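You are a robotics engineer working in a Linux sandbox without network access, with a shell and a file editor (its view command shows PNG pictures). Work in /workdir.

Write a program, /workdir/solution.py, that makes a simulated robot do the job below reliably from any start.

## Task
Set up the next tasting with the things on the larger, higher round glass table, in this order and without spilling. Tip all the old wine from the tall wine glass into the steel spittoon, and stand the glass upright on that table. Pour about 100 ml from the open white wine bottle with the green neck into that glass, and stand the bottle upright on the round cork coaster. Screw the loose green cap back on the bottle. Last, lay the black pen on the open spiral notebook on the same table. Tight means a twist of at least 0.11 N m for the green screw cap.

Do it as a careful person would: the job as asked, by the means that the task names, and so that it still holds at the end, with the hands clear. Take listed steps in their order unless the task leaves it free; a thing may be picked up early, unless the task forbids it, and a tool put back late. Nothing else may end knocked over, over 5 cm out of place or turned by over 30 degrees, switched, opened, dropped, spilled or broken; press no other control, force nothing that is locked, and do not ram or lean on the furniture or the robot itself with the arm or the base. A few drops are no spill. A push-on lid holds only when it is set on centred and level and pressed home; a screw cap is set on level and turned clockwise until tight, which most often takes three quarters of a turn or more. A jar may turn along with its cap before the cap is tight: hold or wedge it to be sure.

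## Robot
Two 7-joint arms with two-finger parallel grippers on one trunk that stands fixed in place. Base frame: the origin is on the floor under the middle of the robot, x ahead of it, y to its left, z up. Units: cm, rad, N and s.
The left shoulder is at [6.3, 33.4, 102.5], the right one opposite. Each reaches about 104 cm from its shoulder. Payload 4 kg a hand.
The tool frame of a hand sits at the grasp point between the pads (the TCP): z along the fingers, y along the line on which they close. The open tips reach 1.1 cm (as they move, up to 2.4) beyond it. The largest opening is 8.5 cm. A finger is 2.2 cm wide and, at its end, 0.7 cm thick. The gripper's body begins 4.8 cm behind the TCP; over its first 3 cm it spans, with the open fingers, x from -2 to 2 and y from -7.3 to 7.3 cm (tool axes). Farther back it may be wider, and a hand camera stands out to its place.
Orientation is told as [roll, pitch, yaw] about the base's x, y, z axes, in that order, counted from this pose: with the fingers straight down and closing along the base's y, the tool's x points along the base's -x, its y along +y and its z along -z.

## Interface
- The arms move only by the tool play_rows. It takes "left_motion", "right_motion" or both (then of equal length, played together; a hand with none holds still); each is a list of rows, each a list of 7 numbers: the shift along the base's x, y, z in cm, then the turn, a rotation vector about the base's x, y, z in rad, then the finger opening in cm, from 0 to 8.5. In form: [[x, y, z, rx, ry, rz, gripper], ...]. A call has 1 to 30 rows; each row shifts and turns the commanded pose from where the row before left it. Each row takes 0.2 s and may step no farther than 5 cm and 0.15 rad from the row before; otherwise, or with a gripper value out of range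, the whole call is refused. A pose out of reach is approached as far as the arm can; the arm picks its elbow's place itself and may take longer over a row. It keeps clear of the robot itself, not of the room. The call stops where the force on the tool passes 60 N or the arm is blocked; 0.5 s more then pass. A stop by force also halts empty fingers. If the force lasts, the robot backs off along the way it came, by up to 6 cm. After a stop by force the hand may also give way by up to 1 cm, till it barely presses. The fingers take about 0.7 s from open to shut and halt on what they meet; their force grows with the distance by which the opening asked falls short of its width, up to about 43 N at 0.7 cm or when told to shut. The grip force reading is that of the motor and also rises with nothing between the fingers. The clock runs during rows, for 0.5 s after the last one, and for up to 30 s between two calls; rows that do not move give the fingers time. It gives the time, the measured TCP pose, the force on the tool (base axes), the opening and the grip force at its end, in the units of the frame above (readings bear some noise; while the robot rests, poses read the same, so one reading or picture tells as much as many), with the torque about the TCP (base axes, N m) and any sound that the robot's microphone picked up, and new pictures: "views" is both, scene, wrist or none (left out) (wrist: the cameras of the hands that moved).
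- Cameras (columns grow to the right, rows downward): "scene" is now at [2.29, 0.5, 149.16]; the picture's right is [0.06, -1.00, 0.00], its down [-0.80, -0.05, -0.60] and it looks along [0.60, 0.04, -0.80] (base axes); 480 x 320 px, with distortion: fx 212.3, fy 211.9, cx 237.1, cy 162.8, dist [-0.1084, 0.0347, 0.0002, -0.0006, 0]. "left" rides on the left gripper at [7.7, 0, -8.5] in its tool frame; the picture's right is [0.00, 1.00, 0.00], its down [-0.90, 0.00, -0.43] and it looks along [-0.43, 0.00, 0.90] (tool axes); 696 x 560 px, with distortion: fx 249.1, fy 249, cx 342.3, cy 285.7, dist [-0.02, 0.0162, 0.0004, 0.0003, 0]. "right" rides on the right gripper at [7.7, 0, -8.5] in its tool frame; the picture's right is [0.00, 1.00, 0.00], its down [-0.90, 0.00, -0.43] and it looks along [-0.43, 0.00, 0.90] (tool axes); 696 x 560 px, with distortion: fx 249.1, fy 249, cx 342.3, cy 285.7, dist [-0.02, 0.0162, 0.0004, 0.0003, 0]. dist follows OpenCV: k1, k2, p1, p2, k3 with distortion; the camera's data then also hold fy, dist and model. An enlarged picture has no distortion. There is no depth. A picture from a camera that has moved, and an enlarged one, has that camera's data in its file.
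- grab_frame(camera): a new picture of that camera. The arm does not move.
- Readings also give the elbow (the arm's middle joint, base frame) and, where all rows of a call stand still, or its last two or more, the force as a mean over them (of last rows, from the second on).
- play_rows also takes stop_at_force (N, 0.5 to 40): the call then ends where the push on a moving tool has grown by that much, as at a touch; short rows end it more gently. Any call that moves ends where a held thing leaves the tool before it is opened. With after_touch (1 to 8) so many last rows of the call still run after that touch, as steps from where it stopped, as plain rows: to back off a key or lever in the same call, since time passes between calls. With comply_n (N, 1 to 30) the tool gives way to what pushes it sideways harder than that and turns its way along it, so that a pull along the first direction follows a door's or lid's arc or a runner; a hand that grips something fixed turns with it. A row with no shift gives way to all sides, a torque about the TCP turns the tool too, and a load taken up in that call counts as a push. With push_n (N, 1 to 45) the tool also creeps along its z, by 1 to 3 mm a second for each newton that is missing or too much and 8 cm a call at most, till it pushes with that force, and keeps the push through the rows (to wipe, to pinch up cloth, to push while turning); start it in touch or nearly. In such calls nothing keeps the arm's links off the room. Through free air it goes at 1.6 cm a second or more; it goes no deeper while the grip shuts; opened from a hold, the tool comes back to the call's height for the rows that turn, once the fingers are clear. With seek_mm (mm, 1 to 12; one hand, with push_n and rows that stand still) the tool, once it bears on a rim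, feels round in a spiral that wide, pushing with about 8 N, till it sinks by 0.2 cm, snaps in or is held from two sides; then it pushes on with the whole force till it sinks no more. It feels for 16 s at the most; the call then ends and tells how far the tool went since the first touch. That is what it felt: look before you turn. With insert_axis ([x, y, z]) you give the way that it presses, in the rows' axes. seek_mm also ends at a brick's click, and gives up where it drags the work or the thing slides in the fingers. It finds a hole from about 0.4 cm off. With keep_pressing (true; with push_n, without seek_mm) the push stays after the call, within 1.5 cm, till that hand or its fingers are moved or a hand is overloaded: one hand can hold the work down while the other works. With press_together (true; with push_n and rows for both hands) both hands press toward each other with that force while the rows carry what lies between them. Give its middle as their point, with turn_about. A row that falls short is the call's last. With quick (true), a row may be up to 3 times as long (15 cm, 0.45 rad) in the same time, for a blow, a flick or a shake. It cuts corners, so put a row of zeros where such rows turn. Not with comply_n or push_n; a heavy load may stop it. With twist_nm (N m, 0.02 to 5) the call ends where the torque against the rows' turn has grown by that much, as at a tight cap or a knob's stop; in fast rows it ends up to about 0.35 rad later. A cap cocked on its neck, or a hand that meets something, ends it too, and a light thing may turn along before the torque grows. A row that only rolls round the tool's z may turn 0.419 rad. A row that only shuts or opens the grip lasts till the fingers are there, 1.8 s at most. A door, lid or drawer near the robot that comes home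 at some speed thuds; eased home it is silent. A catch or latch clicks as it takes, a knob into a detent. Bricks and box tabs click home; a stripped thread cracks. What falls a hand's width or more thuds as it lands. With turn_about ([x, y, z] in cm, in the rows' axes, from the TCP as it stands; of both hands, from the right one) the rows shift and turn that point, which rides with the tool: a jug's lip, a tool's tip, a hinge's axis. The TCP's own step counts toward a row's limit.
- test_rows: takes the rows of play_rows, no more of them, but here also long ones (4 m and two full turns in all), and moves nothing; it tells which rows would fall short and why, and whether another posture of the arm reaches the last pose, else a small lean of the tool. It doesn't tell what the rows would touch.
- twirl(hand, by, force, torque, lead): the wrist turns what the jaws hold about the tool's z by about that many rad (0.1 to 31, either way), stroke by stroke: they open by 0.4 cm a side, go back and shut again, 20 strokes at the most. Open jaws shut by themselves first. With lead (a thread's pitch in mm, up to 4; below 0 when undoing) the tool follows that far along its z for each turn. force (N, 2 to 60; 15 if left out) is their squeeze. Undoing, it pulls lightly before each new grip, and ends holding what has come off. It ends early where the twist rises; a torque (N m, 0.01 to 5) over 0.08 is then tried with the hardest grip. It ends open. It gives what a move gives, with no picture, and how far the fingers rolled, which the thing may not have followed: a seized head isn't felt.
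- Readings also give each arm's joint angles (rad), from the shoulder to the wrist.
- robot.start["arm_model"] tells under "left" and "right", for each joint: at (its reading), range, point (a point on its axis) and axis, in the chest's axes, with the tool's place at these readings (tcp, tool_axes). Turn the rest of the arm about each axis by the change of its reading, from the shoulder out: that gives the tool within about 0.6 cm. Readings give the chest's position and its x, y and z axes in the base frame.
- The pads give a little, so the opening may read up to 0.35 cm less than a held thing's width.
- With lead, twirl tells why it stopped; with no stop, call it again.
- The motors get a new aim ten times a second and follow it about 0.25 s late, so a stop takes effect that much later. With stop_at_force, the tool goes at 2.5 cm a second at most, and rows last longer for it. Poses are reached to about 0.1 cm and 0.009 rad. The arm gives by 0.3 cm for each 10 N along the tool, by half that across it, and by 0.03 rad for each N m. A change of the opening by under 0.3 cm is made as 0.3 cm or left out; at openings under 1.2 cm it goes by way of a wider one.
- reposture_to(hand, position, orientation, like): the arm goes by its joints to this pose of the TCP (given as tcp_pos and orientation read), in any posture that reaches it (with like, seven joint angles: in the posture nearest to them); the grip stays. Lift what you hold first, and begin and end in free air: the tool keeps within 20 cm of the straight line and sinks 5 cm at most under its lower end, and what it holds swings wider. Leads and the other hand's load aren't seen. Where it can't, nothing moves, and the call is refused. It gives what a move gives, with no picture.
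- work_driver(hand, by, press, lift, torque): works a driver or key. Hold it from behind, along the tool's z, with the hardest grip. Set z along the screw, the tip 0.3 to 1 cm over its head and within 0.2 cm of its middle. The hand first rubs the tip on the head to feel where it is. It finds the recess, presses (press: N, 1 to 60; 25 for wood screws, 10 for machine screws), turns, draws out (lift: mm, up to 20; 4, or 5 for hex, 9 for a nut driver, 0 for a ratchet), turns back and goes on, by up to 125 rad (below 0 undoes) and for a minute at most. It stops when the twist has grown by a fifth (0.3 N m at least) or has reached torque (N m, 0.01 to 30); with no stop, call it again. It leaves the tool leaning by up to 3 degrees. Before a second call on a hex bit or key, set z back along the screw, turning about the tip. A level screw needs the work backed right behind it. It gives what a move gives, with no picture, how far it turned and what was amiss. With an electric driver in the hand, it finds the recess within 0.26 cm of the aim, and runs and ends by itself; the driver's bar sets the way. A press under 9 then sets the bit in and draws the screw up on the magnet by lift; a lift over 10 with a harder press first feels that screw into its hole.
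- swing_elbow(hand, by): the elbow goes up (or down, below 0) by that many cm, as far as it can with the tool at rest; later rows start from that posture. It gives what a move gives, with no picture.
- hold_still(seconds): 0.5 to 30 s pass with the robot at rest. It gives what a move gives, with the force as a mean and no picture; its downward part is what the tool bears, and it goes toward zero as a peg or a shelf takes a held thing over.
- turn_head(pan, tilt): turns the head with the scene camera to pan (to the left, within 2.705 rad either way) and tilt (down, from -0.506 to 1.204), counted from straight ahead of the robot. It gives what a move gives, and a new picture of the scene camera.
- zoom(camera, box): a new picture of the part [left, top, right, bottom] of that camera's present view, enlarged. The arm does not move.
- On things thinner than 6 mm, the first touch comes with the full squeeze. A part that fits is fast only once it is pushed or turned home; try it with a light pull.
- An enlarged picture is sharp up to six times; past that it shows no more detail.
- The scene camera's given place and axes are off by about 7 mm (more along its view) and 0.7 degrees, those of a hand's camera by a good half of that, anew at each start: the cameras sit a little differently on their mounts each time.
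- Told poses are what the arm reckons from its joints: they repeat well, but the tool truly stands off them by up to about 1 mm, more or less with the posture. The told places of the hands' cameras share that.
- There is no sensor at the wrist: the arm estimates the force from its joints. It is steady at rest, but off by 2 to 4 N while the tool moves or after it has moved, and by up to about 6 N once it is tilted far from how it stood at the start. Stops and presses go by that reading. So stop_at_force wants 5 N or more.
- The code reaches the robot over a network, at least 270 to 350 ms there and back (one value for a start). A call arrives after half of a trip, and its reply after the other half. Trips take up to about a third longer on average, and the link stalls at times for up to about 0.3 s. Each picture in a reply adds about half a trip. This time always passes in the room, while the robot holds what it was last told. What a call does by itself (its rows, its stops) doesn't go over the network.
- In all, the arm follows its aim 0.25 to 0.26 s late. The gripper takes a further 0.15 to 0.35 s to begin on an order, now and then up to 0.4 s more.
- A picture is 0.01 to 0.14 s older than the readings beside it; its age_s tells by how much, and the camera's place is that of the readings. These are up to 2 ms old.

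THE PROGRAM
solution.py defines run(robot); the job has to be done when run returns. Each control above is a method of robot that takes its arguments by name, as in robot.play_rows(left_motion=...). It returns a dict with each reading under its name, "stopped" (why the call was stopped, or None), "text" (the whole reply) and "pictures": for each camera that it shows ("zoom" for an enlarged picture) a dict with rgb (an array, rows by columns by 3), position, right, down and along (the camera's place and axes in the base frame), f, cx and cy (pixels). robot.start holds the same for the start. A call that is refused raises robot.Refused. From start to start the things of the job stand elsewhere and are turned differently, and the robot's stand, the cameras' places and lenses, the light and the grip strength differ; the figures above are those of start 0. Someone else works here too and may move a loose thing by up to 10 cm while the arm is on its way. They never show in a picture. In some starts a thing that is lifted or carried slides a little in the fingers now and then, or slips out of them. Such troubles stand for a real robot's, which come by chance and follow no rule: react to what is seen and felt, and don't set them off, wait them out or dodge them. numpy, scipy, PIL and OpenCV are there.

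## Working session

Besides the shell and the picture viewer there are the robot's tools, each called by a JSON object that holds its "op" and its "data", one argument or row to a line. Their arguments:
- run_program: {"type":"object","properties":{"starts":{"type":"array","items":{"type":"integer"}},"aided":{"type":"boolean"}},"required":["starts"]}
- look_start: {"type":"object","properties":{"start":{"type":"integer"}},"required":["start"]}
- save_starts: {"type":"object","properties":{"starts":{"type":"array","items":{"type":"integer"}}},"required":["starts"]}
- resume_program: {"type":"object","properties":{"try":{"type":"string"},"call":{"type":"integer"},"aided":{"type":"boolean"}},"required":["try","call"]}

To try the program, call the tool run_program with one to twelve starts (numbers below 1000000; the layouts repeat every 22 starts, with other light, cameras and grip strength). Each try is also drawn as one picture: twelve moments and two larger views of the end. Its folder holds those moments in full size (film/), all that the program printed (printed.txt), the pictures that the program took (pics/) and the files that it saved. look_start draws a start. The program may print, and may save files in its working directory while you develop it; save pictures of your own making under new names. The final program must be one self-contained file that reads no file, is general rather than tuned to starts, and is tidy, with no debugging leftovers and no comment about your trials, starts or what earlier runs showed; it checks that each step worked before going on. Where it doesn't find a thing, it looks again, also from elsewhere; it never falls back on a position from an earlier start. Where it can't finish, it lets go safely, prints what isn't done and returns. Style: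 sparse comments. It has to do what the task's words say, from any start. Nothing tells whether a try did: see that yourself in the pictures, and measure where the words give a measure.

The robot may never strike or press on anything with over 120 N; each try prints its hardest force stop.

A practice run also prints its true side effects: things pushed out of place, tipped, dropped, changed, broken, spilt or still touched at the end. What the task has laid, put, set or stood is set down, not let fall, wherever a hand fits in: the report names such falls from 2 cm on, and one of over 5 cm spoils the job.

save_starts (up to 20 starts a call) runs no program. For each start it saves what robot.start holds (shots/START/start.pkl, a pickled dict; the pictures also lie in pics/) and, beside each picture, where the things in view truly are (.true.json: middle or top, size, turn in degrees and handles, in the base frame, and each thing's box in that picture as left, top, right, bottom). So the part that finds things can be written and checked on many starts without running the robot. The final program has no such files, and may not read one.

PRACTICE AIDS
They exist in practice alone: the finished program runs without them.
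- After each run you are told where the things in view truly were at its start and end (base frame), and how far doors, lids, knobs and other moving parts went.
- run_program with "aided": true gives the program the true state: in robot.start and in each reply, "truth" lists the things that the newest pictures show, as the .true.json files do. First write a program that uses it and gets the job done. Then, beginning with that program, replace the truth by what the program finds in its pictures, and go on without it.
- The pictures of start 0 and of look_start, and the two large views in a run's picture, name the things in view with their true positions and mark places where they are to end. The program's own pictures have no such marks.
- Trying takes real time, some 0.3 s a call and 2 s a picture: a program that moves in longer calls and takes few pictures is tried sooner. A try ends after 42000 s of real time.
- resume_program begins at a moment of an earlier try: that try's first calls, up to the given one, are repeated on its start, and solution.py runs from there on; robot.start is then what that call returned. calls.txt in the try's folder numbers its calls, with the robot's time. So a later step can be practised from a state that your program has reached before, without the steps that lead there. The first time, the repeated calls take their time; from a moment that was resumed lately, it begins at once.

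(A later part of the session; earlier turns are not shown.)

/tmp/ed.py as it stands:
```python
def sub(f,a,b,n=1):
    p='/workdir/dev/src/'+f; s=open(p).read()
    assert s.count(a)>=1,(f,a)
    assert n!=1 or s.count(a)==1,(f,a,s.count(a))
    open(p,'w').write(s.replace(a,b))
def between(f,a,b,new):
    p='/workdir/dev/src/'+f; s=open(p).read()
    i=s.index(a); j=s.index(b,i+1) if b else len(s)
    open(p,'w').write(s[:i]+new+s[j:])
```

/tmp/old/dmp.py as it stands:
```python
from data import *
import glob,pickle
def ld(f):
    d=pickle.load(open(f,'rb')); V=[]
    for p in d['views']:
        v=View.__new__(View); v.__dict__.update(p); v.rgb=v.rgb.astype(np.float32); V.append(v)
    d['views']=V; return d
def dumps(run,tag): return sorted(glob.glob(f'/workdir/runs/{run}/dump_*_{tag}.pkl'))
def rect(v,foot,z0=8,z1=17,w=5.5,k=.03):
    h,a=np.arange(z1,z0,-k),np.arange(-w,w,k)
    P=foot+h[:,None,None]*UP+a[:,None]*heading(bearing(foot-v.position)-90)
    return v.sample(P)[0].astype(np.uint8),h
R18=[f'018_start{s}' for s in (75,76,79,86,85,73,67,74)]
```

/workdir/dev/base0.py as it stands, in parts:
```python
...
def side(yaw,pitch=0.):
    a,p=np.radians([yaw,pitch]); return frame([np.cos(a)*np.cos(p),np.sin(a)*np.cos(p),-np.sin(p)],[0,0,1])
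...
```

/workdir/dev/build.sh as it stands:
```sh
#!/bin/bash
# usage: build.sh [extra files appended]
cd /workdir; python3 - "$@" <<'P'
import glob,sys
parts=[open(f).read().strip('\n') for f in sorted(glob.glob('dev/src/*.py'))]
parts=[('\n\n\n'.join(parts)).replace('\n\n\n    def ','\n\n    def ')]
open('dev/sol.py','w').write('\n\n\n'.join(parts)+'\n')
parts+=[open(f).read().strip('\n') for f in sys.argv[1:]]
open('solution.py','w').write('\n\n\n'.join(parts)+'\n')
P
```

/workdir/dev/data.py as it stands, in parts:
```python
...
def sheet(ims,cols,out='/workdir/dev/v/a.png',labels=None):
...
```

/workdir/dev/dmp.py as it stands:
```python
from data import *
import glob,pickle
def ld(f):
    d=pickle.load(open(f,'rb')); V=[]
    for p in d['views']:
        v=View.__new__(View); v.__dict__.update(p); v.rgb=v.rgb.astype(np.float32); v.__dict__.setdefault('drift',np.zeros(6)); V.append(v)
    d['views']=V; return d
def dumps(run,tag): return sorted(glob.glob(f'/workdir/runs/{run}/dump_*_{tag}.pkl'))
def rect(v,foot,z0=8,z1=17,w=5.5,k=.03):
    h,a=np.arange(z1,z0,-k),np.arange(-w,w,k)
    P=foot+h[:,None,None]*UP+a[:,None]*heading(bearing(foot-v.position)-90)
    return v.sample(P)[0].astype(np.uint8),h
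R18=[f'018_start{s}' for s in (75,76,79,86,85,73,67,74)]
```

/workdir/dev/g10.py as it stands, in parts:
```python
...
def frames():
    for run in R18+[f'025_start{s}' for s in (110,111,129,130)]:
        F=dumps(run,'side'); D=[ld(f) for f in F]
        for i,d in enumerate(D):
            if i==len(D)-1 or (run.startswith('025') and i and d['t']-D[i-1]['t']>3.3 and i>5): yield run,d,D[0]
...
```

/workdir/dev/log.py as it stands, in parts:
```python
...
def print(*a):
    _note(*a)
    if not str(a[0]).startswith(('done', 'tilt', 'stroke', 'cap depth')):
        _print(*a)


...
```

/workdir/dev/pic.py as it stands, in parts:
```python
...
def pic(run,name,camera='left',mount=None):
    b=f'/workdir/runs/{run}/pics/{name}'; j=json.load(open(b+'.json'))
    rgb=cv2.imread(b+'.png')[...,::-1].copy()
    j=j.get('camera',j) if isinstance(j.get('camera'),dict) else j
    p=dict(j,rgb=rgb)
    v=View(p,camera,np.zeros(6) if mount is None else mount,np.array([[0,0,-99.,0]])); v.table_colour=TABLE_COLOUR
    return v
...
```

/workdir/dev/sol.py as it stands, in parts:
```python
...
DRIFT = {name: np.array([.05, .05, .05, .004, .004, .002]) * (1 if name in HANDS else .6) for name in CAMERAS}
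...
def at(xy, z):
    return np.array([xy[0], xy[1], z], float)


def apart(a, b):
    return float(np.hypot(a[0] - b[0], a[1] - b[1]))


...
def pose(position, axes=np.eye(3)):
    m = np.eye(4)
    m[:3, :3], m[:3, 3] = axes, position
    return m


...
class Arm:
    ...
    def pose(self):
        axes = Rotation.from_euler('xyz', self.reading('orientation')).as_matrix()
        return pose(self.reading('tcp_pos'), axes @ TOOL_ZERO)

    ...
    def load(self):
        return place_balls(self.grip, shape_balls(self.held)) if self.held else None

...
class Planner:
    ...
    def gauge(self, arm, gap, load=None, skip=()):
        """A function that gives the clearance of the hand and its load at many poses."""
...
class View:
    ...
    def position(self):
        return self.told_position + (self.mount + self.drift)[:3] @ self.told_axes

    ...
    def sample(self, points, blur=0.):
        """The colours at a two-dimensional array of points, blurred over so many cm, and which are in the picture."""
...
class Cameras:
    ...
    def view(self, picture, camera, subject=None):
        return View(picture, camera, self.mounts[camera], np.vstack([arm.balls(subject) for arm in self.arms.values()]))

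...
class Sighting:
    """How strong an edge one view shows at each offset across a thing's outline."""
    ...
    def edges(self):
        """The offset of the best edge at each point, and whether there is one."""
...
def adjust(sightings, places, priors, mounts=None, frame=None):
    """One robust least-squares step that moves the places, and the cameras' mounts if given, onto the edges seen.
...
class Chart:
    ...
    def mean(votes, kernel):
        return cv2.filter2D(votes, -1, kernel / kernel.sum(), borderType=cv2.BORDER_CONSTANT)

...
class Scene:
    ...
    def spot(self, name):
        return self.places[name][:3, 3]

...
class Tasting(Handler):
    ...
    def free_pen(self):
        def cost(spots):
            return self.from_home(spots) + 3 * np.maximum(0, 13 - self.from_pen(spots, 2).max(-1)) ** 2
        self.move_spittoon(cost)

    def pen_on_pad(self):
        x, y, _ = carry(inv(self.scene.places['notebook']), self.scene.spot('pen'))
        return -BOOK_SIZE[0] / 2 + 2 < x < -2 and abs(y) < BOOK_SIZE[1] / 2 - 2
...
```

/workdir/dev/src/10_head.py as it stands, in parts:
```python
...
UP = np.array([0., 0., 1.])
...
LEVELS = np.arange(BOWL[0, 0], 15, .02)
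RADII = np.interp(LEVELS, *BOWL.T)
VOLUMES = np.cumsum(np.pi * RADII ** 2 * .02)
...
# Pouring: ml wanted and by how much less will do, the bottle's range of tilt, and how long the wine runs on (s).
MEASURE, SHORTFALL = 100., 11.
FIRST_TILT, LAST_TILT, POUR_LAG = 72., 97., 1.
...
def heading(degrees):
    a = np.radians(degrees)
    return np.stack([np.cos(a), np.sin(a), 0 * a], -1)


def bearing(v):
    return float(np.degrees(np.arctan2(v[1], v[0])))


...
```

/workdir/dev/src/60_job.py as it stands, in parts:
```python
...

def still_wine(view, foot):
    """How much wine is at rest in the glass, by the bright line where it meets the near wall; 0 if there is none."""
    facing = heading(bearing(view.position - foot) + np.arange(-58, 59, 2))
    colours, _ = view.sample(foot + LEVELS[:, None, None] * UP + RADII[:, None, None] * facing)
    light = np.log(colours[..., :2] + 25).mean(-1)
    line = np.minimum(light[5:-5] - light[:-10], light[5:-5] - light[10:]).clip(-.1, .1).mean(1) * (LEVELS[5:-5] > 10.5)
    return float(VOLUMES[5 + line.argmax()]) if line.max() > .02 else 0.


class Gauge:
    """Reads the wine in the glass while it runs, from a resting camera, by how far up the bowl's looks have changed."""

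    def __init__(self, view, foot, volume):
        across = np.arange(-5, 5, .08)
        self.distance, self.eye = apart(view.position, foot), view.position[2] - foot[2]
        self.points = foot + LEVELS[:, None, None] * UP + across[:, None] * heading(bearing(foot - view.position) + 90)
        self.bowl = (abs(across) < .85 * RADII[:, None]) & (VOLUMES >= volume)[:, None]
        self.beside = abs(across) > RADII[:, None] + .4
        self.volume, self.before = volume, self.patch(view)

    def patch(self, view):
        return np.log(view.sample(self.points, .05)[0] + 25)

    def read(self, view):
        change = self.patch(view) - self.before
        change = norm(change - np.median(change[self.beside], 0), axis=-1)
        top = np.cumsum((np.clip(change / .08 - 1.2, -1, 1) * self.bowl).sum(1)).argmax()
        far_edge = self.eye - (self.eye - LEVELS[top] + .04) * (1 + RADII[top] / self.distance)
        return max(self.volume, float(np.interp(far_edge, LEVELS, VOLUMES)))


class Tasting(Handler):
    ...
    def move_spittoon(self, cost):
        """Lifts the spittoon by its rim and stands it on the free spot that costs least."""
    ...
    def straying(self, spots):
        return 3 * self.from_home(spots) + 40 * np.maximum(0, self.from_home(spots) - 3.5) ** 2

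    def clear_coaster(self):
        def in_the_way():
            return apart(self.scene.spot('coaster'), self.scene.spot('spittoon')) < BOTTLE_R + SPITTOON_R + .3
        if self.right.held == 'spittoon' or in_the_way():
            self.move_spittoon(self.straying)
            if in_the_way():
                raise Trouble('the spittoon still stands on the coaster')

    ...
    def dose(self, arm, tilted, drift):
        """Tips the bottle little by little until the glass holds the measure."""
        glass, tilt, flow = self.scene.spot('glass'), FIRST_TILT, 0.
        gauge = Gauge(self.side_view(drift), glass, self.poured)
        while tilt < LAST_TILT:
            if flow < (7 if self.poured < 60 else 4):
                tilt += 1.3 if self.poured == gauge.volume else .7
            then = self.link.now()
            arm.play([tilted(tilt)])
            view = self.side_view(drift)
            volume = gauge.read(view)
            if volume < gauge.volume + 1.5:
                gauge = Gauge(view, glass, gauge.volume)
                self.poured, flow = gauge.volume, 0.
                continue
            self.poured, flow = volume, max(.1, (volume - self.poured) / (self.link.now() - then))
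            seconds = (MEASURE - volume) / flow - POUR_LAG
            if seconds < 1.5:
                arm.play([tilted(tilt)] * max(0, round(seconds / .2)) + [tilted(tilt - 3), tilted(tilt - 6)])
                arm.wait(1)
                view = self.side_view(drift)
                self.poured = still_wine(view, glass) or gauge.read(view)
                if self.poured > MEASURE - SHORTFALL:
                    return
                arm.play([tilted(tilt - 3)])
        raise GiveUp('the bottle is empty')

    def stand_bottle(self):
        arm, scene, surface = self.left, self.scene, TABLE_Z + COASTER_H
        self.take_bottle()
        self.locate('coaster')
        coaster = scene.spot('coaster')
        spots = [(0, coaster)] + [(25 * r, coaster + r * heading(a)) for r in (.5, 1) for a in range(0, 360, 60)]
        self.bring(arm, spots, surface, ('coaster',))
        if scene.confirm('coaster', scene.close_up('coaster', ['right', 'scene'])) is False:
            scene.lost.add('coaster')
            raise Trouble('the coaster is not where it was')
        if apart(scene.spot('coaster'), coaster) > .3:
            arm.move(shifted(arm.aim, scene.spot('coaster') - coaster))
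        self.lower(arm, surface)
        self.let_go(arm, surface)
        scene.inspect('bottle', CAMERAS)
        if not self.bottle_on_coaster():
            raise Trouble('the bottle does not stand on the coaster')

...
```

```bash
cd /workdir/dev && cp -r src src_bak_025 && python3 - <<'E'
from ed import *
f='src/60_job.py'
between(f,'def still_wine(view, foot):','class Gauge:','''def wall_colours(view, foot, side):
    """Log colours along the glass's wall, level by level, on its near (0) or far (180) side."""
    facing = heading(bearing(view.position - foot) + side + np.arange(-58, 59, 2))
    return np.log(view.sample(foot + LEVELS[:, None, None] * UP + RADII[:, None, None] * facing)[0] + 25)


def still_wine(view, foot):
    """How much wine is at rest in the glass, by the bright line where it meets the near wall; 0 if there is none."""
    light = wall_colours(view, foot, 0)[..., :2].mean(-1)
    line = np.minimum(light[5:-5] - light[:-10], light[5:-5] - light[10:]).clip(-.1, .1).mean(1) * (LEVELS[5:-5] > 10.5)
    return float(VOLUMES[5 + line.argmax()]) if line.max() > .02 else 0.


def faint_wine(view, foot, guess):
    """The same where no such line shows: between a guess and the nearby level at which the walls' colour changes."""
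    walls = [wall_colours(view, foot, side) for side in (0, 180)]
    change = sum(norm(wall[4:] - wall[:-4], axis=-1).clip(0, .15).mean(1) for wall in walls)
    return (guess + float(VOLUMES[2 + np.argmax(change - (abs(VOLUMES[2:-2] - guess) > 15))])) / 2


''')
sub(f,"still_wine(view, glass) or gauge.read(view)","still_wine(view, glass) or faint_wine(view, glass, gauge.read(view))")
sub(f,"""        if self.right.held == 'spittoon' or in_the_way():
            self.move_spittoon(self.straying)
""","""
        def cost(spots):
            return self.straying(spots) + 8 * np.maximum(0, 12 - norm(spots - self.scene.spot('coaster'), axis=-1))
        if self.right.held == 'spittoon' or in_the_way():
            self.move_spittoon(cost)
""")
sub(f,"[(25 * r, coaster","[(60 * r * r, coaster")
sub('src/10_head.py',"MEASURE, SHORTFALL = 100., 11.","MEASURE, SHORTFALL = 100., 9.")
E
cat ed.py; diff -r src_bak_025 src; cat mockall.sh
```

```text
def sub(f,a,b,n=1):
    p='/workdir/dev/src/'+f; s=open(p).read()
    assert s.count(a)>=1,(f,a)
    assert n!=1 or s.count(a)==1,(f,a,s.count(a))
    open(p,'w').write(s.replace(a,b))
def between(f,a,b,new):
    p='/workdir/dev/src/'+f; s=open(p).read()
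    i=s.index(a); j=s.index(b,i+1) if b else len(s)
    open(p,'w').write(s[:i]+new+s[j:])
cd /workdir/dev; ./build.sh dev/log.py; export OMP_NUM_THREADS=1; python3 fake.py 22 23 24 25 26 27 28 29 30 31 32 > /tmp/m1.txt 2>&1 &  python3 fake.py 33 34 35 36 37 38 39 41 42 43 > /tmp/m2.txt 2>&1; wait; cat /tmp/m1.txt /tmp/m2.txt | cut -c1-200Traceback (most recent call last):
  File "<stdin>", line 3, in <module>
  File "/workdir/dev/ed.py", line 7, in between
    p='/workdir/dev/src/'+f; s=open(p).read()
                               ~~~~^^^
FileNotFoundError: [Errno 2] No such file or directory: '/workdir/dev/src/src/60_job.py'
```

```bash
cd /workdir/dev && python3 - <<'E'
from ed import *
f='60_job.py'
between(f,'def still_wine(view, foot):','class Gauge:','''def wall_colours(view, foot, side):
    """Log colours along the glass's wall, level by level, on its near (0) or far (180) side."""
    facing = heading(bearing(view.position - foot) + side + np.arange(-58, 59, 2))
    return np.log(view.sample(foot + LEVELS[:, None, None] * UP + RADII[:, None, None] * facing)[0] + 25)


def still_wine(view, foot):
    """How much wine is at rest in the glass, by the bright line where it meets the near wall; 0 if there is none."""
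    light = wall_colours(view, foot, 0)[..., :2].mean(-1)
    line = np.minimum(light[5:-5] - light[:-10], light[5:-5] - light[10:]).clip(-.1, .1).mean(1) * (LEVELS[5:-5] > 10.5)
    return float(VOLUMES[5 + line.argmax()]) if line.max() > .02 else 0.


def faint_wine(view, foot, guess):
    """The same where no such line shows: between a guess and the nearby level at which the walls' colour changes."""
    walls = [wall_colours(view, foot, side) for side in (0, 180)]
    change = sum(norm(wall[4:] - wall[:-4], axis=-1).clip(0, .15).mean(1) for wall in walls)
    return (guess + float(VOLUMES[2 + np.argmax(change - (abs(VOLUMES[2:-2] - guess) > 15))])) / 2


''')
sub(f,"still_wine(view, glass) or gauge.read(view)","still_wine(view, glass) or faint_wine(view, glass, gauge.read(view))")
sub(f,"""        if self.right.held == 'spittoon' or in_the_way():
            self.move_spittoon(self.straying)
""","""
        def cost(spots):
            return self.straying(spots) + 8 * np.maximum(0, 12 - norm(spots - self.scene.spot('coaster'), axis=-1))
        if self.right.held == 'spittoon' or in_the_way():
            self.move_spittoon(cost)
""")
sub(f,"[(25 * r, coaster","[(60 * r * r, coaster")
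sub('10_head.py',"MEASURE, SHORTFALL = 100., 11.","MEASURE, SHORTFALL = 100., 9.")
E
diff -r src_bak_025 src; time bash mockall.sh; cd /workdir/dev; python3 - <<'E'
from g10 import *
for run,d,d0 in frames():
    v=d['views'][0]; foot=d['places']['glass'][:3,3]
    g=Gauge(d0['views'][0],foot,0.).read(v)
    print(run, round(g), round(still_wine(v,foot)), round(faint_wine(v,foot,g)))
E
```

```text
diff -r src_bak_025/10_head.py src/10_head.py
68c68
< MEASURE, SHORTFALL = 100., 11.
---
> MEASURE, SHORTFALL = 100., 9.
diff -r src_bak_025/60_job.py src/60_job.py
27a28,33
> def wall_colours(view, foot, side):
>     """Log colours along the glass's wall, level by level, on its near (0) or far (180) side."""
>     facing = heading(bearing(view.position - foot) + side + np.arange(-58, 59, 2))
>     return np.log(view.sample(foot + LEVELS[:, None, None] * UP + RADII[:, None, None] * facing)[0] + 25)
> 
> 
30,32c36
<     facing = heading(bearing(view.position - foot) + np.arange(-58, 59, 2))
<     colours, _ = view.sample(foot + LEVELS[:, None, None] * UP + RADII[:, None, None] * facing)
<     light = np.log(colours[..., :2] + 25).mean(-1)
---
>     light = wall_colours(view, foot, 0)[..., :2].mean(-1)
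36a41,47
> def faint_wine(view, foot, guess):
>     """The same where no such line shows: between a guess and the nearby level at which the walls' colour changes."""
>     walls = [wall_colours(view, foot, side) for side in (0, 180)]
>     change = sum(norm(wall[4:] - wall[:-4], axis=-1).clip(0, .15).mean(1) for wall in walls)
>     return (guess + float(VOLUMES[2 + np.argmax(change - (abs(VOLUMES[2:-2] - guess) > 15))])) / 2
> 
> 
104a116,118
> 
>         def cost(spots):
>             return self.straying(spots) + 8 * np.maximum(0, 12 - norm(spots - self.scene.spot('coaster'), axis=-1))
106c120
<             self.move_spittoon(self.straying)
---
>             self.move_spittoon(cost)
258c272
<                 self.poured = still_wine(view, glass) or gauge.read(view)
---
>                 self.poured = still_wine(view, glass) or faint_wine(view, glass, gauge.read(view))
269c283
<         spots = [(0, coaster)] + [(25 * r, coaster + r * heading(a)) for r in (.5, 1) for a in range(0, 360, 60)]
---
>         spots = [(0, coaster)] + [(60 * r * r, coaster + r * heading(a)) for r in (.5, 1) for a in range(0, 360, 60)]
22 8s calls 74 t123+137 [-15. -15.] glaR:0 spiR:33 glaR:8 botL:0 glaR:21 glaL:61 botL:0 capL:21 botL:174 penR:94 notR:34
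23 9s calls 89 t117+172 [-21.  -6.] glaR:0 spiR:40 glaR:3 botL:0 glaR:11 glaL:58 botL:23 capL:23 botL:174 spiR:9 spiR:10 penR:85 notR:17 spiR:2 spiR:4
24 9s calls 83 t121+153 [-16. -14.] glaR:0 spiR:33 glaR:24 botL:0 glaR:20 glaL:63 botL:0 capL:21 botL:174 spiR:5 spiR:5 penL:108 notL:15
25 9s calls 90 t117+174 [-15. -15.] glaR:0 spiR:44 glaR:10 botL:0 glaR:20 glaL:61 botL:1 capL:21 botL:174 spiR:7 spiR:8 penL:93 notL:9 spiR:0 spiR:0
26 9s calls 77 t122+150 [-18. -12.] glaR:0 spiR:33 glaR:18 botL:0 glaR:11 glaL:64 botL:0 capL:21 botL:174 penL:69 notL:10
27 7s calls 74 t121+137 [-18. -12.] glaR:0 spiR:33 glaR:24 botL:0 glaR:11 glaL:66 botL:0 capL:21 botL:174 penR:69 notR:12
28 7s calls 74 t121+139 [-15. -15.] glaR:0 spiR:33 glaR:8 botL:0 glaR:22 glaL:61 botL:1 capL:21 botL:174 penR:88 notR:13
29 9s calls 93 t114+191 [-16. -14.] glaR:0 spiR:53 glaR:29 botL:0 glaR:14 glaL:69 botL:0 capL:21 botL:174 spiR:5 spiR:5 penL:77 notL:15 spiR:0 spiR:0
30 7s calls 76 t121+142 [-19. -10.] glaR:0 spiR:33 glaR:14 botL:18 glaR:11 glaL:65 botL:1 capL:21 botL:174 penR:69 notR:10
31 8s calls 74 t125+139 [-12.  -8.] glaR:0 spiR:33 glaR:73 botL:0 glaR:11 glaL:69 botL:1 capL:21 botL:174 penR:69 notR:9
32 7s calls 75 t122+141 [-15. -12.] glaR:5 spiR:33 glaR:88 botL:19 glaR:11 glaL:77 botL:3 capL:21 botL:174 penR:71 notR:9
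33 11s calls 76 t124+149 [-20.  -8.] glaR:0 spiR:33 glaR:29 botL:15 glaR:11 glaL:60 botL:4 capL:21 botL:174 penR:68 notR:10
34 9s calls 83 t117+163 [-18. -12.] glaR:0 spiR:33 glaR:5 botL:0 glaR:13 glaL:60 botL:1 capL:21 botL:174 spiR:3 spiR:3 penR:95 notR:18
35 10s calls 77 t134+142 [-18. -12.] glaR:7 spiR:33 glaR:42 botL:2 glaR:11 glaL:72 botL:1 capL:21 botL:174 penL:75 notL:9
36 8s calls 76 t121+149 [-15. -15.] glaR:0 spiR:33 glaR:31 botL:0 glaR:24 glaL:61 botL:1 capL:21 botL:174 penR:116 notR:38
37 8s calls 75 t124+139 [-19. -10.] glaR:0 spiR:34 glaR:10 botL:0 glaR:11 glaL:59 botL:0 capL:21 botL:174 penR:74 notR:11
38 8s calls 75 t122+139 [-19. -10.] glaR:0 spiR:33 glaR:19 botL:0 glaR:11 glaL:63 botL:0 capL:21 botL:174 penR:75 notR:16
39 9s calls 77 t124+149 [-19. -10.] glaR:2 spiR:33 glaR:8 botL:0 glaR:11 glaL:59 botL:1 capL:21 botL:174 penR:71 notR:72
41 8s calls 83 t143+146 [-19.  -3.] spiR:23 spiR:33 glaR:0 spiR:34 glaR:1 botL:2 glaR:11 glaL:58 botL:26 capL:21 botL:174 penR:76 notR:10
42 7s calls 77 t120+143 [-16. -14.] glaR:0 spiR:34 glaR:48 botL:0 glaR:11 glaL:70 botL:1 capL:21 botL:174 penL:70 notL:9
43 9s calls 80 t120+164 [-15. -15.] glaR:0 spiR:33 glaR:16 botL:0 glaR:14 glaL:64 botL:0 capL:21 botL:174 penR:109 notR:35
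018_start75 206 101 205
018_start76 89 91 89
018_start79 205 82 202
018_start86 90 98 96
018_start85 204 103 203
018_start73 86 89 85
018_start67 90 93 92
018_start74 85 93 88
025_start110 39 0 36
025_start110 89 0 84
025_start111 81 82 79
025_start111 103 106 106
025_start129 12 0 6
025_start129 75 73 76
025_start129 94 89 93
025_start129 100 97 100
025_start130 89 92 93
real	1m39.029s
user	3m10.234s
sys	0m0.606s
```

```bash
cd /workdir && dev/build.sh && python3 -c "import ast;ast.parse(open('solution.py').read())" && wc solution.py && grep -n "open(\|pickle\|truth" solution.py; awk 'length>120' solution.py
```

```text
  2017  12093 100333 solution.py
```

{"op": "run_program", "data": {
  "starts": [132,133,134,135]
}}

```text
start 132: the program ran to its end; ended at 374 s after 232 calls; force stops 0; side effects: none; picture: runs/026_start132/film.png
truly, at the start (base frame, cm): wine glass middle [57.0, -22.0, 77.4], turned -90.0 degrees; steel spittoon middle [65.0, -14.0, 76.4], turned -90.0 degrees; high glass table top [65.0, -5.0, 66.0], turned -90.0 degrees; white wine bottle middle [52.7, 7.4, 81.7], turned 166.0 degrees; coaster middle [54.8, -5.5, 66.3], turned -167.0 degrees; open spiral notebook middle [82.9, 3.2, 66.6], turned -63.0 degrees
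truly, at the end (base frame, cm): wine glass middle [48.5, -19.0, 77.4], turned -85.0 degrees; steel spittoon middle [65.0, -14.0, 76.4], turned -90.0 degrees; high glass table top [65.0, -5.0, 66.0], turned -90.0 degrees; white wine bottle middle [54.9, -5.1, 82.3], turned 137.0 degrees; coaster middle [54.9, -5.4, 66.3], turned -168.0 degrees; black ballpoint pen middle [82.2, 5.4, 67.4], turned -53.0 degrees; open spiral notebook middle [82.9, 3.2, 66.6], turned -63.0 degrees; green screw cap middle [54.9, -5.1, 97.4], turned -71.0 degrees; mineral water bottle middle [59.1, 47.2, 71.6], turned -92.0 degrees
truly, parts that move: open spiral notebook cover turns from 180 (shut) to 0 (open) degrees: 0 at the start, 0 to 0 on the way, 0 at the end; black leather lounge chair turns from 0 (shut) to 360 (open) degrees: -0 at the start, -0 to -0 on the way, -0 at the end
The tasting is set up, with about 91 ml in the glass.

start 133: the program ran to its end; ended at 426 s after 271 calls; force stops 0; side effects: none; picture: runs/026_start133/film.png
truly, at the start (base frame, cm): wine glass middle [51.5, -17.1, 77.4], turned -83.0 degrees; steel spittoon middle [59.9, -9.0, 77.1], turned -88.0 degrees; high glass table top [60.0, 0.0, 66.0], turned -90.0 degrees; white wine bottle middle [41.0, 13.0, 81.7], turned 97.0 degrees; coaster middle [55.5, 1.8, 66.3], turned 159.0 degrees; open spiral notebook middle [79.4, 8.5, 66.7], turned -126.0 degrees
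truly, at the end (base frame, cm): wine glass middle [39.2, -6.1, 77.4], turned -42.0 degrees; steel spittoon middle [60.6, -10.2, 76.4], turned -88.0 degrees; high glass table top [60.0, 0.0, 66.0], turned -90.0 degrees; white wine bottle middle [55.3, 1.1, 82.3], turned 61.0 degrees; coaster middle [55.5, 1.7, 66.3], turned 157.0 degrees; black ballpoint pen middle [78.8, 9.1, 67.5], turned -134.0 degrees; open spiral notebook middle [79.5, 8.5, 66.7], turned -126.0 degrees; green screw cap middle [55.3, 1.1, 97.4], turned -106.0 degrees
truly, parts that move: open spiral notebook cover turns from 180 (shut) to 0 (open) degrees: -3 at the start, -3 to -0.1 on the way, -3 at the end; black leather lounge chair turns from 0 (shut) to 360 (open) degrees: -0 at the start, -0 to -0 on the way, -0 at the end
The tasting is set up, with about 98 ml in the glass.

start 134: the program ran to its end; ended at 433 s after 270 calls; force stops 0; side effects: none; picture: runs/026_start134/film.png
truly, at the start (base frame, cm): wine glass middle [57.0, -12.0, 77.4], turned -90.0 degrees; steel spittoon middle [65.0, -4.0, 76.4], turned -90.0 degrees; high glass table top [65.0, 5.0, 66.0], turned -90.0 degrees; white wine bottle middle [54.9, 18.0, 81.7], turned -104.0 degrees; coaster middle [53.2, 1.9, 66.3], turned -176.0 degrees; black ballpoint pen middle [69.0, 2.1, 66.6], turned 85.0 degrees; open spiral notebook middle [82.5, 14.9, 66.6], turned 110.0 degrees
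truly, at the end (base frame, cm): wine glass middle [48.5, -9.0, 77.4], turned -87.0 degrees; steel spittoon middle [65.2, -4.2, 76.4], turned -91.0 degrees; white wine bottle middle [53.3, 1.8, 82.3], turned -144.0 degrees; coaster middle [53.4, 1.8, 66.3], turned -178.0 degrees; black ballpoint pen middle [83.5, 14.1, 67.5], turned 118.0 degrees; open spiral notebook middle [82.5, 14.9, 66.6], turned 110.0 degrees; green screw cap middle [53.3, 1.8, 97.4], turned -69.0 degrees
truly, parts that move: open spiral notebook cover turns from 180 (shut) to 0 (open) degrees: 0 at the start, 0 to 0 on the way, 0 at the end; black leather lounge chair turns from 0 (shut) to 360 (open) degrees: -0 at the start, -0 to -0 on the way, -0 at the end
The tasting is set up, with about 95 ml in the glass.

start 135: the program ran to its end; ended at 426 s after 276 calls; force stops 0; side effects: none; picture: runs/026_start135/film.png
truly, at the start (base frame, cm): wine glass middle [48.5, -6.9, 77.4], turned 74.0 degrees; steel spittoon middle [64.9, -4.4, 77.1], turned -90.0 degrees; high glass table top [65.0, 5.0, 66.0], turned -90.0 degrees; white wine bottle middle [57.0, 12.4, 81.7], turned 5.0 degrees; coaster middle [46.0, 5.0, 66.3], turned -90.0 degrees; black ballpoint pen middle [62.5, -0.7, 66.6], turned 90.0 degrees; open spiral notebook middle [78.5, 18.0, 66.6], turned 172.0 degrees
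truly, at the end (base frame, cm): wine glass middle [50.2, -10.5, 77.4], turned 73.0 degrees; steel spittoon middle [64.9, -4.2, 76.4], turned -79.0 degrees; white wine bottle middle [46.1, 5.0, 82.3], turned -29.0 degrees; coaster middle [46.1, 4.9, 66.3], turned -92.0 degrees; black ballpoint pen middle [79.3, 19.1, 67.4], turned 160.0 degrees; open spiral notebook middle [78.5, 18.0, 66.6], turned 172.0 degrees; green screw cap middle [46.1, 5.0, 97.4], turned -68.0 degrees
truly, parts that move: open spiral notebook cover turns from 180 (shut) to 0 (open) degrees: -0 at the start, -0 to -0 on the way, -0 at the end; black leather lounge chair turns from 0 (shut) to 360 (open) degrees: -0 at the start, -0 to -0 on the way, -0 at the end
The tasting is set up, with about 91 ml in the glass.
```

```bash
cd /workdir; ls runs/026_start132 runs/026_start132/pics | head -30; tail -5 runs/026_start132/calls.txt; cat runs/026_start132/pics/$(ls runs/026_start132/pics | grep json | tail -1)
```

```text
runs/026_start132:
calls.txt
film
film.png
pics
printed.txt
solution.py

runs/026_start132/pics:
000_left.json
000_left.png
000_right.json
000_right.png
000_scene.json
000_scene.png
001_zoom.json
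001_zoom.png
002_zoom.json
002_zoom.png
003_zoom.json
003_zoom.png
010_zoom.json
010_zoom.png
011_zoom.json
011_zoom.png
012_zoom.json
012_zoom.png
013_zoom.json
013_zoom.png
015_zoom.json
228 367.2 s play_rows
229 372.6 s play_rows
230 373.0 s zoom
231 373.4 s zoom
232 373.9 s zoom
{"position": [57.6, -32.9, 117.72], "right": [-0.0036, -1.0, -0.0001], "down": [-0.9023, 0.0032, 0.431], "along": [-0.431, 0.0016, -0.9023], "f": 427.2, "cx": 580.6, "cy": 488.9, "age_s": 0.104}
```

View /workdir/runs/026_start133/film.png

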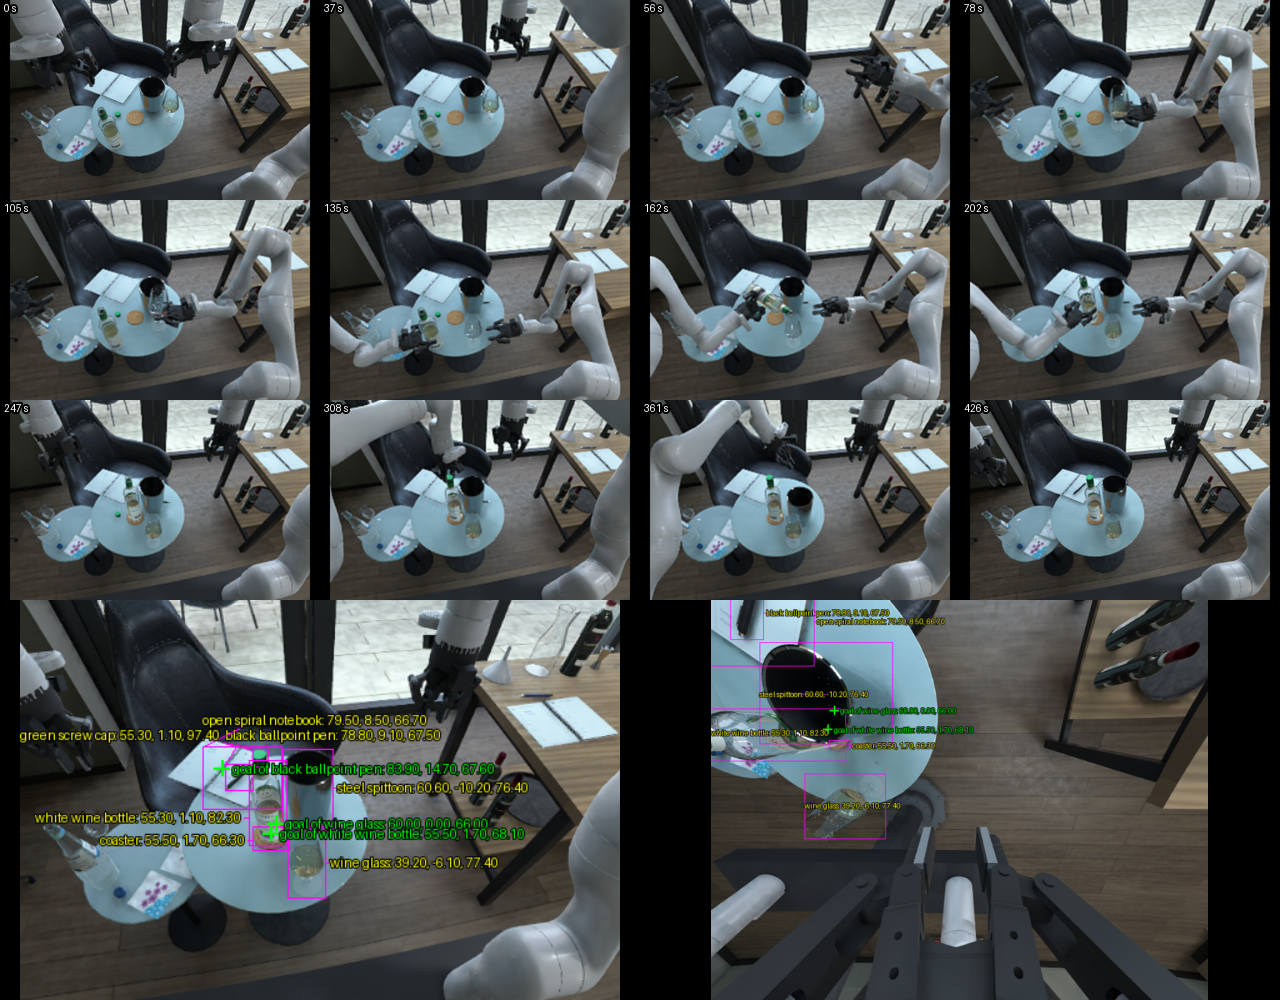

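```bash
cd /workdir/dev && cat data.py | head -30; cat 2>/dev/null pic.py; sed -n 1,228p src/35_fit.py | grep -n "def \|class "; sed -n '/^class Sighting/,/^class Chart/p' src/35_fit.py
```

```text
import glob,pickle,sys,numpy as np,cv2
sys.path.insert(0,'/workdir/dev')
import sol
from sol import *
FILES={int(f.split('start')[1].split('/')[0]):f for f in sorted(glob.glob('/workdir/runs/*/survey.pkl'))}
STARTS=sorted(FILES)
def load(s):
    d=pickle.load(open(FILES[s],'rb'))
    mounts={n:np.zeros(6) for n in ('scene','left','right')}
    views=[View(v,v['camera'],mounts[v['camera']],v['blockers']) for v in d['views']]
    return views,mounts,d['truth'],d['start']
def sheet(ims,cols,out='/workdir/dev/v/a.png',labels=None):
    ims=[np.clip(i,0,255).astype(np.uint8) for i in ims]
    ims=[np.ascontiguousarray(np.dstack([i]*3) if i.ndim==2 else i) for i in ims]
    h=max(i.shape[0] for i in ims); w=max(i.shape[1] for i in ims)
    o=[]
    for k,i in enumerate(ims):
        p=np.zeros((h,w,3),np.uint8); p[:i.shape[0],:i.shape[1]]=i
        if labels: cv2.putText(p,str(labels[k]),(3,14),0,.5,(255,255,0),1)
        o.append(p)
    while len(o)%cols: o.append(np.zeros_like(o[0]))
    cv2.imwrite(out,np.vstack([np.hstack(o[i:i+cols]) for i in range(0,len(o),cols)])[...,::-1])
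from data import *
import json
def pic(run,name,camera='left',mount=None):
    b=f'/workdir/runs/{run}/pics/{name}'; j=json.load(open(b+'.json'))
    rgb=cv2.imread(b+'.png')[...,::-1].copy()
    j=j.get('camera',j) if isinstance(j.get('camera'),dict) else j
    p=dict(j,rgb=rgb)
    v=View(p,camera,np.zeros(6) if mount is None else mount,np.array([[0,0,-99.,0]])); v.table_colour=TABLE_COLOUR
    return v
def overlay(v,name,place,im=None,k=1,col=(255,0,0)):
    im=cv2.resize(v.rgb.astype(np.uint8),None,fx=k,fy=k) if im is None else im
    for part in outline(name,carry(np.linalg.inv(place),v.position)):
        if len(part[1]):
            for u in v.project(carry(place,part[1])): cv2.circle(im,(int((u[0]+.5)*k),int((u[1]+.5)*k)),1,col,-1)
    return im
CAM=pose((7.7,0,-8.5),np.array([[0,1,0],[-.903,0,-.43],[-.43,0,.903]]).T)
def load_run(run,names,arms={}):
    """views with own-hand blockers and shared mounts"""
    M={c:np.zeros(6) for c in CAMERAS}; V={}
    for n in names:
        v=pic(run,n); p=v.told_position
        v.camera='scene' if p[2]>140 and p[0]<10 else 'left' if (n.endswith('left') or p[1]>8) else 'right'; v.mount=M[v.camera]; V[n]=v
    return V,M
4:def green(t):
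8:def orange(t):
12:def bright(t):
16:def dark(t):
20:def black(t):
24:def thin(t):
28:def outline(name, eye):
30:    def ring(mark, r, z, n, side=0):
36:    def walls(mark, r0, z0, r1, z1, n):
44:    def line(mark, a, b, out, n):
81:class Sighting:
84:    def __init__(self, view, name, place, reach, cylinders):
107:    def edges(self):
116:    def agreement(self, shifts):
122:def adjust(sightings, places, priors, mounts=None, frame=None):
165:class Chart:
168:    def __init__(self, centre, half, z, cell=.4):
173:    def distance(self, x, y):
176:    def stencil(self, half, yaw=0.):
183:    def layers(self, views, cylinders):
189:    def evidence(self, views, mark, cylinders=()):
198:    def mean(votes, kernel):
201:    def blob(self, votes, inner, outer):
204:    def disc(self, votes, radius, margin):
208:    def circle(self, views, radius, cylinders, contrast):
221:    def peaks(self, scores, yaws=(0,), count=3):
class Sighting:
    """How strong an edge one view shows at each offset across a thing's outline."""

    def __init__(self, view, name, place, reach, cylinders):
        self.view, self.name = view, name
        marks, *parts = zip(*outline(name, carry(inv(place), view.position)))
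        part = np.repeat(np.arange(len(marks)), [len(p) for p in parts[0]])
        points, outward, tangents = (np.vstack(p) @ place[:3, :3].T for p in parts)
        points += place[:3, 3]
        normals = unit(np.cross(tangents, points - view.position))
        normals *= np.sign((normals * outward).sum(1, keepdims=True))
        self.pixel = view.pixel_size(points.mean(0))
        self.step = max(self.pixel / 2, .02)
        n = int(np.ceil(reach / self.step))
        self.offsets = np.arange(-n, n + 1) * self.step
        across = np.arange(-n - 4, n + 5)[:, None] * self.step
        colours, inside = view.sample(points[:, None] + normals[:, None] * across)
        strength = norm(colours[:, 2:-6] - colours[:, 6:-2], axis=-1) / norm(view.table_colour) / .03
        for i, mark in enumerate(marks):
            if mark:
                marked = mark(view.tint(colours[part == i]))
                strength[part == i] *= np.clip((marked[:, :-8] - marked[:, 8:]) * 4 - .6, 0, 1) / 2
        seen = inside[:, n + 4] & ~view.hidden(points, cylinders)
        self.points, self.normals, self.strength = points[seen], normals[seen], (strength * inside[:, 4:-4])[seen]
        self.part = part[seen]

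    def edges(self):
        """The offset of the best edge at each point, and whether there is one."""
        rows = np.arange(len(self.points))
        nearness = 1 - .5 * (self.offsets / self.offsets[-1]) ** 2
        k = (np.sqrt(self.strength) * nearness).argmax(1).clip(1, len(self.offsets) - 2)
        before, peak, after = (self.strength[rows, k + i] for i in (-1, 0, 1))
        fine = (before - after) / np.minimum(before - 2 * peak + after, -1e-6) / 2
        return self.offsets[k] + fine.clip(-1, 1) * self.step, (peak > 1) & (abs(fine) < 1)

    def agreement(self, shifts):
        """How much edge lies on the outline after each of the shifts."""
        k = np.rint((shifts @ self.normals.T - self.offsets[0]) / self.step).astype(int).clip(0, len(self.offsets) - 1)
        return (self.strength / (1 + self.strength))[np.arange(len(self.points)), k].sum(1)


def adjust(sightings, places, priors, mounts=None, frame=None):
    """One robust least-squares step that moves the places, and the cameras' mounts if given, onto the edges seen.

    priors gives for each thing its expected place and how far it may be off: three shifts and three turns,
    in that frame if one is given.
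    """
    frames = {name: pose(places[name][:3, 3]) if frame is None else frame for name in priors}
    errors = {s.view: (s.view.drift, DRIFT[s.view.camera]) for s in sightings if s.name in priors}
    errors.update({name: (mount, MOUNT_ERROR[name]) for name, mount in (mounts or {}).items()})
    keys = [*priors, *errors]
    column = {key: slice(6 * i, 6 * i + 6) for i, key in enumerate(keys)}
    spread, known = np.zeros(6 * len(keys)), np.zeros(6 * len(keys))
    for name, (expected, freedom) in priors.items():
        back = inv(frames[name]) @ expected @ inv(places[name]) @ frames[name]
        spread[column[name]], known[column[name]] = freedom, np.concatenate(difference(np.eye(4), back))
    for key, (error, size) in errors.items():
        spread[column[key]], known[column[key]] = size, -error
    blocks, offsets = [], []
    for s in sightings:
        offset, found = s.edges()
        points, normals = s.points[found], s.normals[found]
        block = np.zeros((len(points), len(spread)))
        for key in {s.name, s.view, s.view.camera} & {*keys}:
            sign, m = (1, frames[key]) if key in priors else (-1, pose(s.view.position, s.view.told_axes.T))
            block[:, column[key]] = sign * np.hstack([normals @ m[:3, :3],
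                                                      np.cross(points - m[:3, 3], normals) @ m[:3, :3]])
        noise = np.hypot(EDGE_ERROR.get(s.name, .04), s.pixel / 2)
        blocks.append(block * spread / noise)
        offsets.append(offset[found] / noise)
    a, b = np.vstack(blocks), np.concatenate(offsets)
    prior = known / np.maximum(spread, 1e-9) * (spread > 0)
    step = np.zeros(len(spread))
    for softness in (8, 4, 2, 1.5, 1, 1, 1):
        weights = .3 / (1 + ((b - a @ step) / softness) ** 2)
        step = np.linalg.solve((a.T * weights) @ a + np.eye(len(step)), (a.T * weights) @ b + prior)
    step *= spread
    for name in priors:
        shift, spin = np.split(step[column[name]], 2)
        places[name] = frames[name] @ pose(shift, spun(spin)) @ inv(frames[name]) @ places[name]
    for key, (error, _) in errors.items():
        error += step[column[key]]


class Chart:
```

```bash
cd /workdir/dev && cat > vol.py <<'E'
# usage: vol.py run:x,y ...   measures the last side view of the pour, with the glass fitted anew in that picture
from pic import *
from dmp import rect
import os
def sides(run):
    names=sorted(f[:-5] for f in os.listdir(f'/workdir/runs/{run}/pics') if f.endswith('zoom.json'))
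    J=[json.load(open(f'/workdir/runs/{run}/pics/{n}.json')) for n in names]
    key=[(tuple(np.round(j['position'],1)),round(j['f']),round(j['cx'])) for j in J]
    low=[k for k in key if 79<k[0][2]<83]
    best=max(set(low),key=low.count)
    return [n for n,k in zip(names,key) if k[1:]==best[1:] and 79<k[0][2]<83]
ims=[];lab=[]
for a in sys.argv[1:]:
    run,xy=a.split(':'); foot=at([float(t) for t in xy.split(',')],66)
    S=sides(run); v0,v=pic(run,S[0],'right'),pic(run,S[-1],'right')
    best=None
    for dz in (-.5,0,.5):
      for ds in (-.6,0,.6):
        v0.drift[:]=0
        P={'glass':pose(foot+dz*UP+ds*heading(bearing(foot-v0.position)+90))}; pr={'glass':(P['glass'],(.6,.6,.6,.01,.01,0))}
        for reach in (1,.6,.4,.3,.2): adjust([Sighting(v0,'glass',P['glass'],reach,())],P,pr)
        o,f=Sighting(v0,'glass',P['glass'],.5,()).edges(); sc=np.mean(f&(abs(o)<.1))
        if best is None or sc>best[0]: best=sc,P['glass'],v0.drift.copy()
    sc,place,v.drift=best; v0.drift=v.drift; foot=place[:3,3]
    g=Gauge(v0,foot,0.).read(v)
    print(run,len(S),'views; fit %.2f'%sc,foot.round(2),'line %.0f gauge %.0f'%(still_wine(v,foot),g))
    im,h=rect(v,foot,8,24,5.2,.04); im=im.copy(); D=apart(v.position,foot); e=v.position[2]-foot[2]
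    for vol in (50,80,100,120):
        L=np.interp(vol,VOLUMES,LEVELS); r=np.interp(L,LEVELS,RADII); z=e-(e-L)*D/(D-r); y=int((24-z)/.04)
        cv2.line(im,(122,y),(138,y),(255,0,0) if vol==100 else (0,255,255),1)
    ims.append(im); lab.append(run[4:]+' %.0f'%still_wine(v,foot))
sheet(ims,min(len(ims),5),labels=lab)
E
python3 vol.py 026_start132:48.5,-19 026_start133:39.2,-6.1 026_start134:48.5,-9 026_start135:50.2,-10.5
```

```text
026_start132 23 views; fit 0.69 [ 49.52 -18.75  66.45] line 77 gauge 76
026_start133 19 views; fit 0.59 [39.3  -5.34 66.43] line 0 gauge 69
026_start134 17 views; fit 0.57 [48.81 -9.07 65.55] line 124 gauge 124
026_start135 19 views; fit 0.63 [ 49.68 -10.16  65.68] line 93 gauge 90
```

View /workdir/dev/v/a.png

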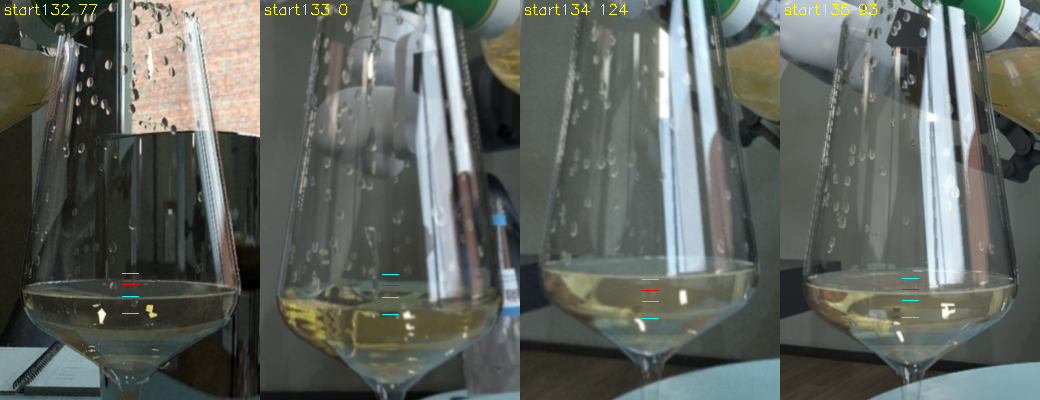

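```bash
cd /workdir/dev && cat > vol.py <<'E'
# usage: vol.py run:x,y ...   measures the last side view of the pour; camera error fitted anew on the whole-glass picture, glass at its true place
from pic import *
from dmp import rect
import os
def sides(run):
    names=sorted(f[:-5] for f in os.listdir(f'/workdir/runs/{run}/pics') if f.endswith('zoom.json'))
    J=[json.load(open(f'/workdir/runs/{run}/pics/{n}.json')) for n in names]
    P=np.array([j['position'] for j in J]); F=np.array([j['f'] for j in J])
    cnt=[(norm(P-p,axis=1)<.15).sum()*(79<p[2]<83) for p in P]; p=P[np.argmax(cnt)]
    same=[i for i in range(len(J)) if norm(P[i]-p)<.3]
    f=np.median(F[same]); S=[i for i in same if abs(F[i]-f)<.012*f]
    runs=np.split(S,np.flatnonzero(np.diff([int(names[i][:3]) for i in S])>6)+1); S=max(runs,key=len)
    whole=[i for i in same if i<S[0]][-2]
    return names[whole],[names[i] for i in S]
ims=[];lab=[]
for a in sys.argv[1:]:
    run,xy=a.split(':'); foot=at([float(t) for t in xy.split(',')],66)
    W,S=sides(run); w,v0,v=pic(run,W,'right'),pic(run,S[0],'right'),pic(run,S[-1],'right')
    best=None; sol.DRIFT['right']=np.array([.3,.3,.5,.008,.008,.008])
    for dx,dy in product((-.4,0,.4),repeat=2):
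        w.drift[:]=(dx,dy,0,0,0,0)
        P={'glass':pose(foot)}; pr={'glass':(P['glass'],(.03,.03,0,0,0,0))}
        for reach in (1,.6,.4,.3,.2,.2): adjust([Sighting(w,'glass',P['glass'],reach,())],P,pr)
        o,f=Sighting(w,'glass',P['glass'],.5,()).edges(); sc=np.mean(f&(abs(o)<.1))
        if best is None or sc>best[0]: best=sc,P['glass'],w.drift.copy()
    sc,place,v.drift=best; v0.drift=w.drift=v.drift; foot=place[:3,3]
    g=Gauge(v0,foot,0.).read(v)
    print(run,W,S[0],S[-1],'fit %.2f'%sc,'line %.0f gauge %.0f faint %.0f'%(still_wine(v,foot),g,faint_wine(v,foot,g)))
    im,h=rect(v,foot,8,20,5.2,.04); im=im.copy(); D=apart(v.position,foot); e=v.position[2]-foot[2]
    for vol in (50,80,100,120):
        L=np.interp(vol,VOLUMES,LEVELS); r=np.interp(L,LEVELS,RADII); z=e-(e-L)*D/(D-r); y=int((20-z)/.04)
        cv2.line(im,(122,y),(138,y),(255,0,0) if vol==100 else (0,255,255),1)
    ims.append(im); lab.append(run[4:]+' %.0f'%still_wine(v,foot))
sheet(ims,min(len(ims),5),labels=lab)
E
python3 vol.py 026_start132:48.5,-19 026_start133:39.2,-6.1 026_start134:48.5,-9 026_start135:50.2,-10.5
```

```text
026_start132 107_zoom 112_zoom 166_zoom fit 0.58 line 95 gauge 93 faint 94
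026_start133 108_zoom 114_zoom 156_zoom fit 0.67 line 107 gauge 103 faint 106
026_start134 108_zoom 113_zoom 151_zoom fit 0.67 line 91 gauge 91 faint 94
026_start135 108_zoom 113_zoom 154_zoom fit 0.69 line 90 gauge 87 faint 90
```

View /workdir/dev/v/a.png

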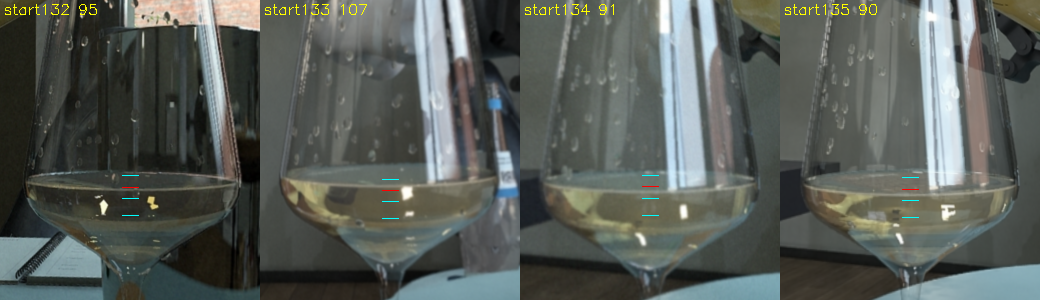

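```bash
cd /workdir/dev && cat > g12.py <<'E'
from dmp import *
ims=[];lab=[]
for s in (110,111,129,130):
    F=dumps(f'025_start{s}','bottle')
    for f in (F[0],F[-2] if s else 0):
        d=ld(f); foot=d['places']['bottle'][:3,3]
        for v in d['views']:
            if v.camera!='scene':
                im,h=rect(v,foot,0,27,4.5,.06); im=im.copy()
                for z in range(0,27,2): y=int((27-z)/.06); cv2.line(im,(0,y),(6,y),(255,0,0)); cv2.putText(im,str(z),(8,y+4),0,.35,(255,0,0))
                ims.append(im); lab.append(f'{s} {f[-14:-11]} {v.camera[0]} e{v.position[2]-foot[2]:.0f} D{apart(v.position,foot):.0f}')
sheet(ims,6,labels=lab); print(lab)
E
python3 g12.py
```

```text
['110 005 l e19 D17', '110 025 l e19 D17', '110 025 r e15 D35', '111 005 l e20 D18', '111 027 l e20 D18', '111 027 r e15 D34', '129 005 l e20 D18', '129 029 l e20 D18', '129 029 r e14 D31', '130 005 l e20 D17', '130 026 l e44 D8']
```

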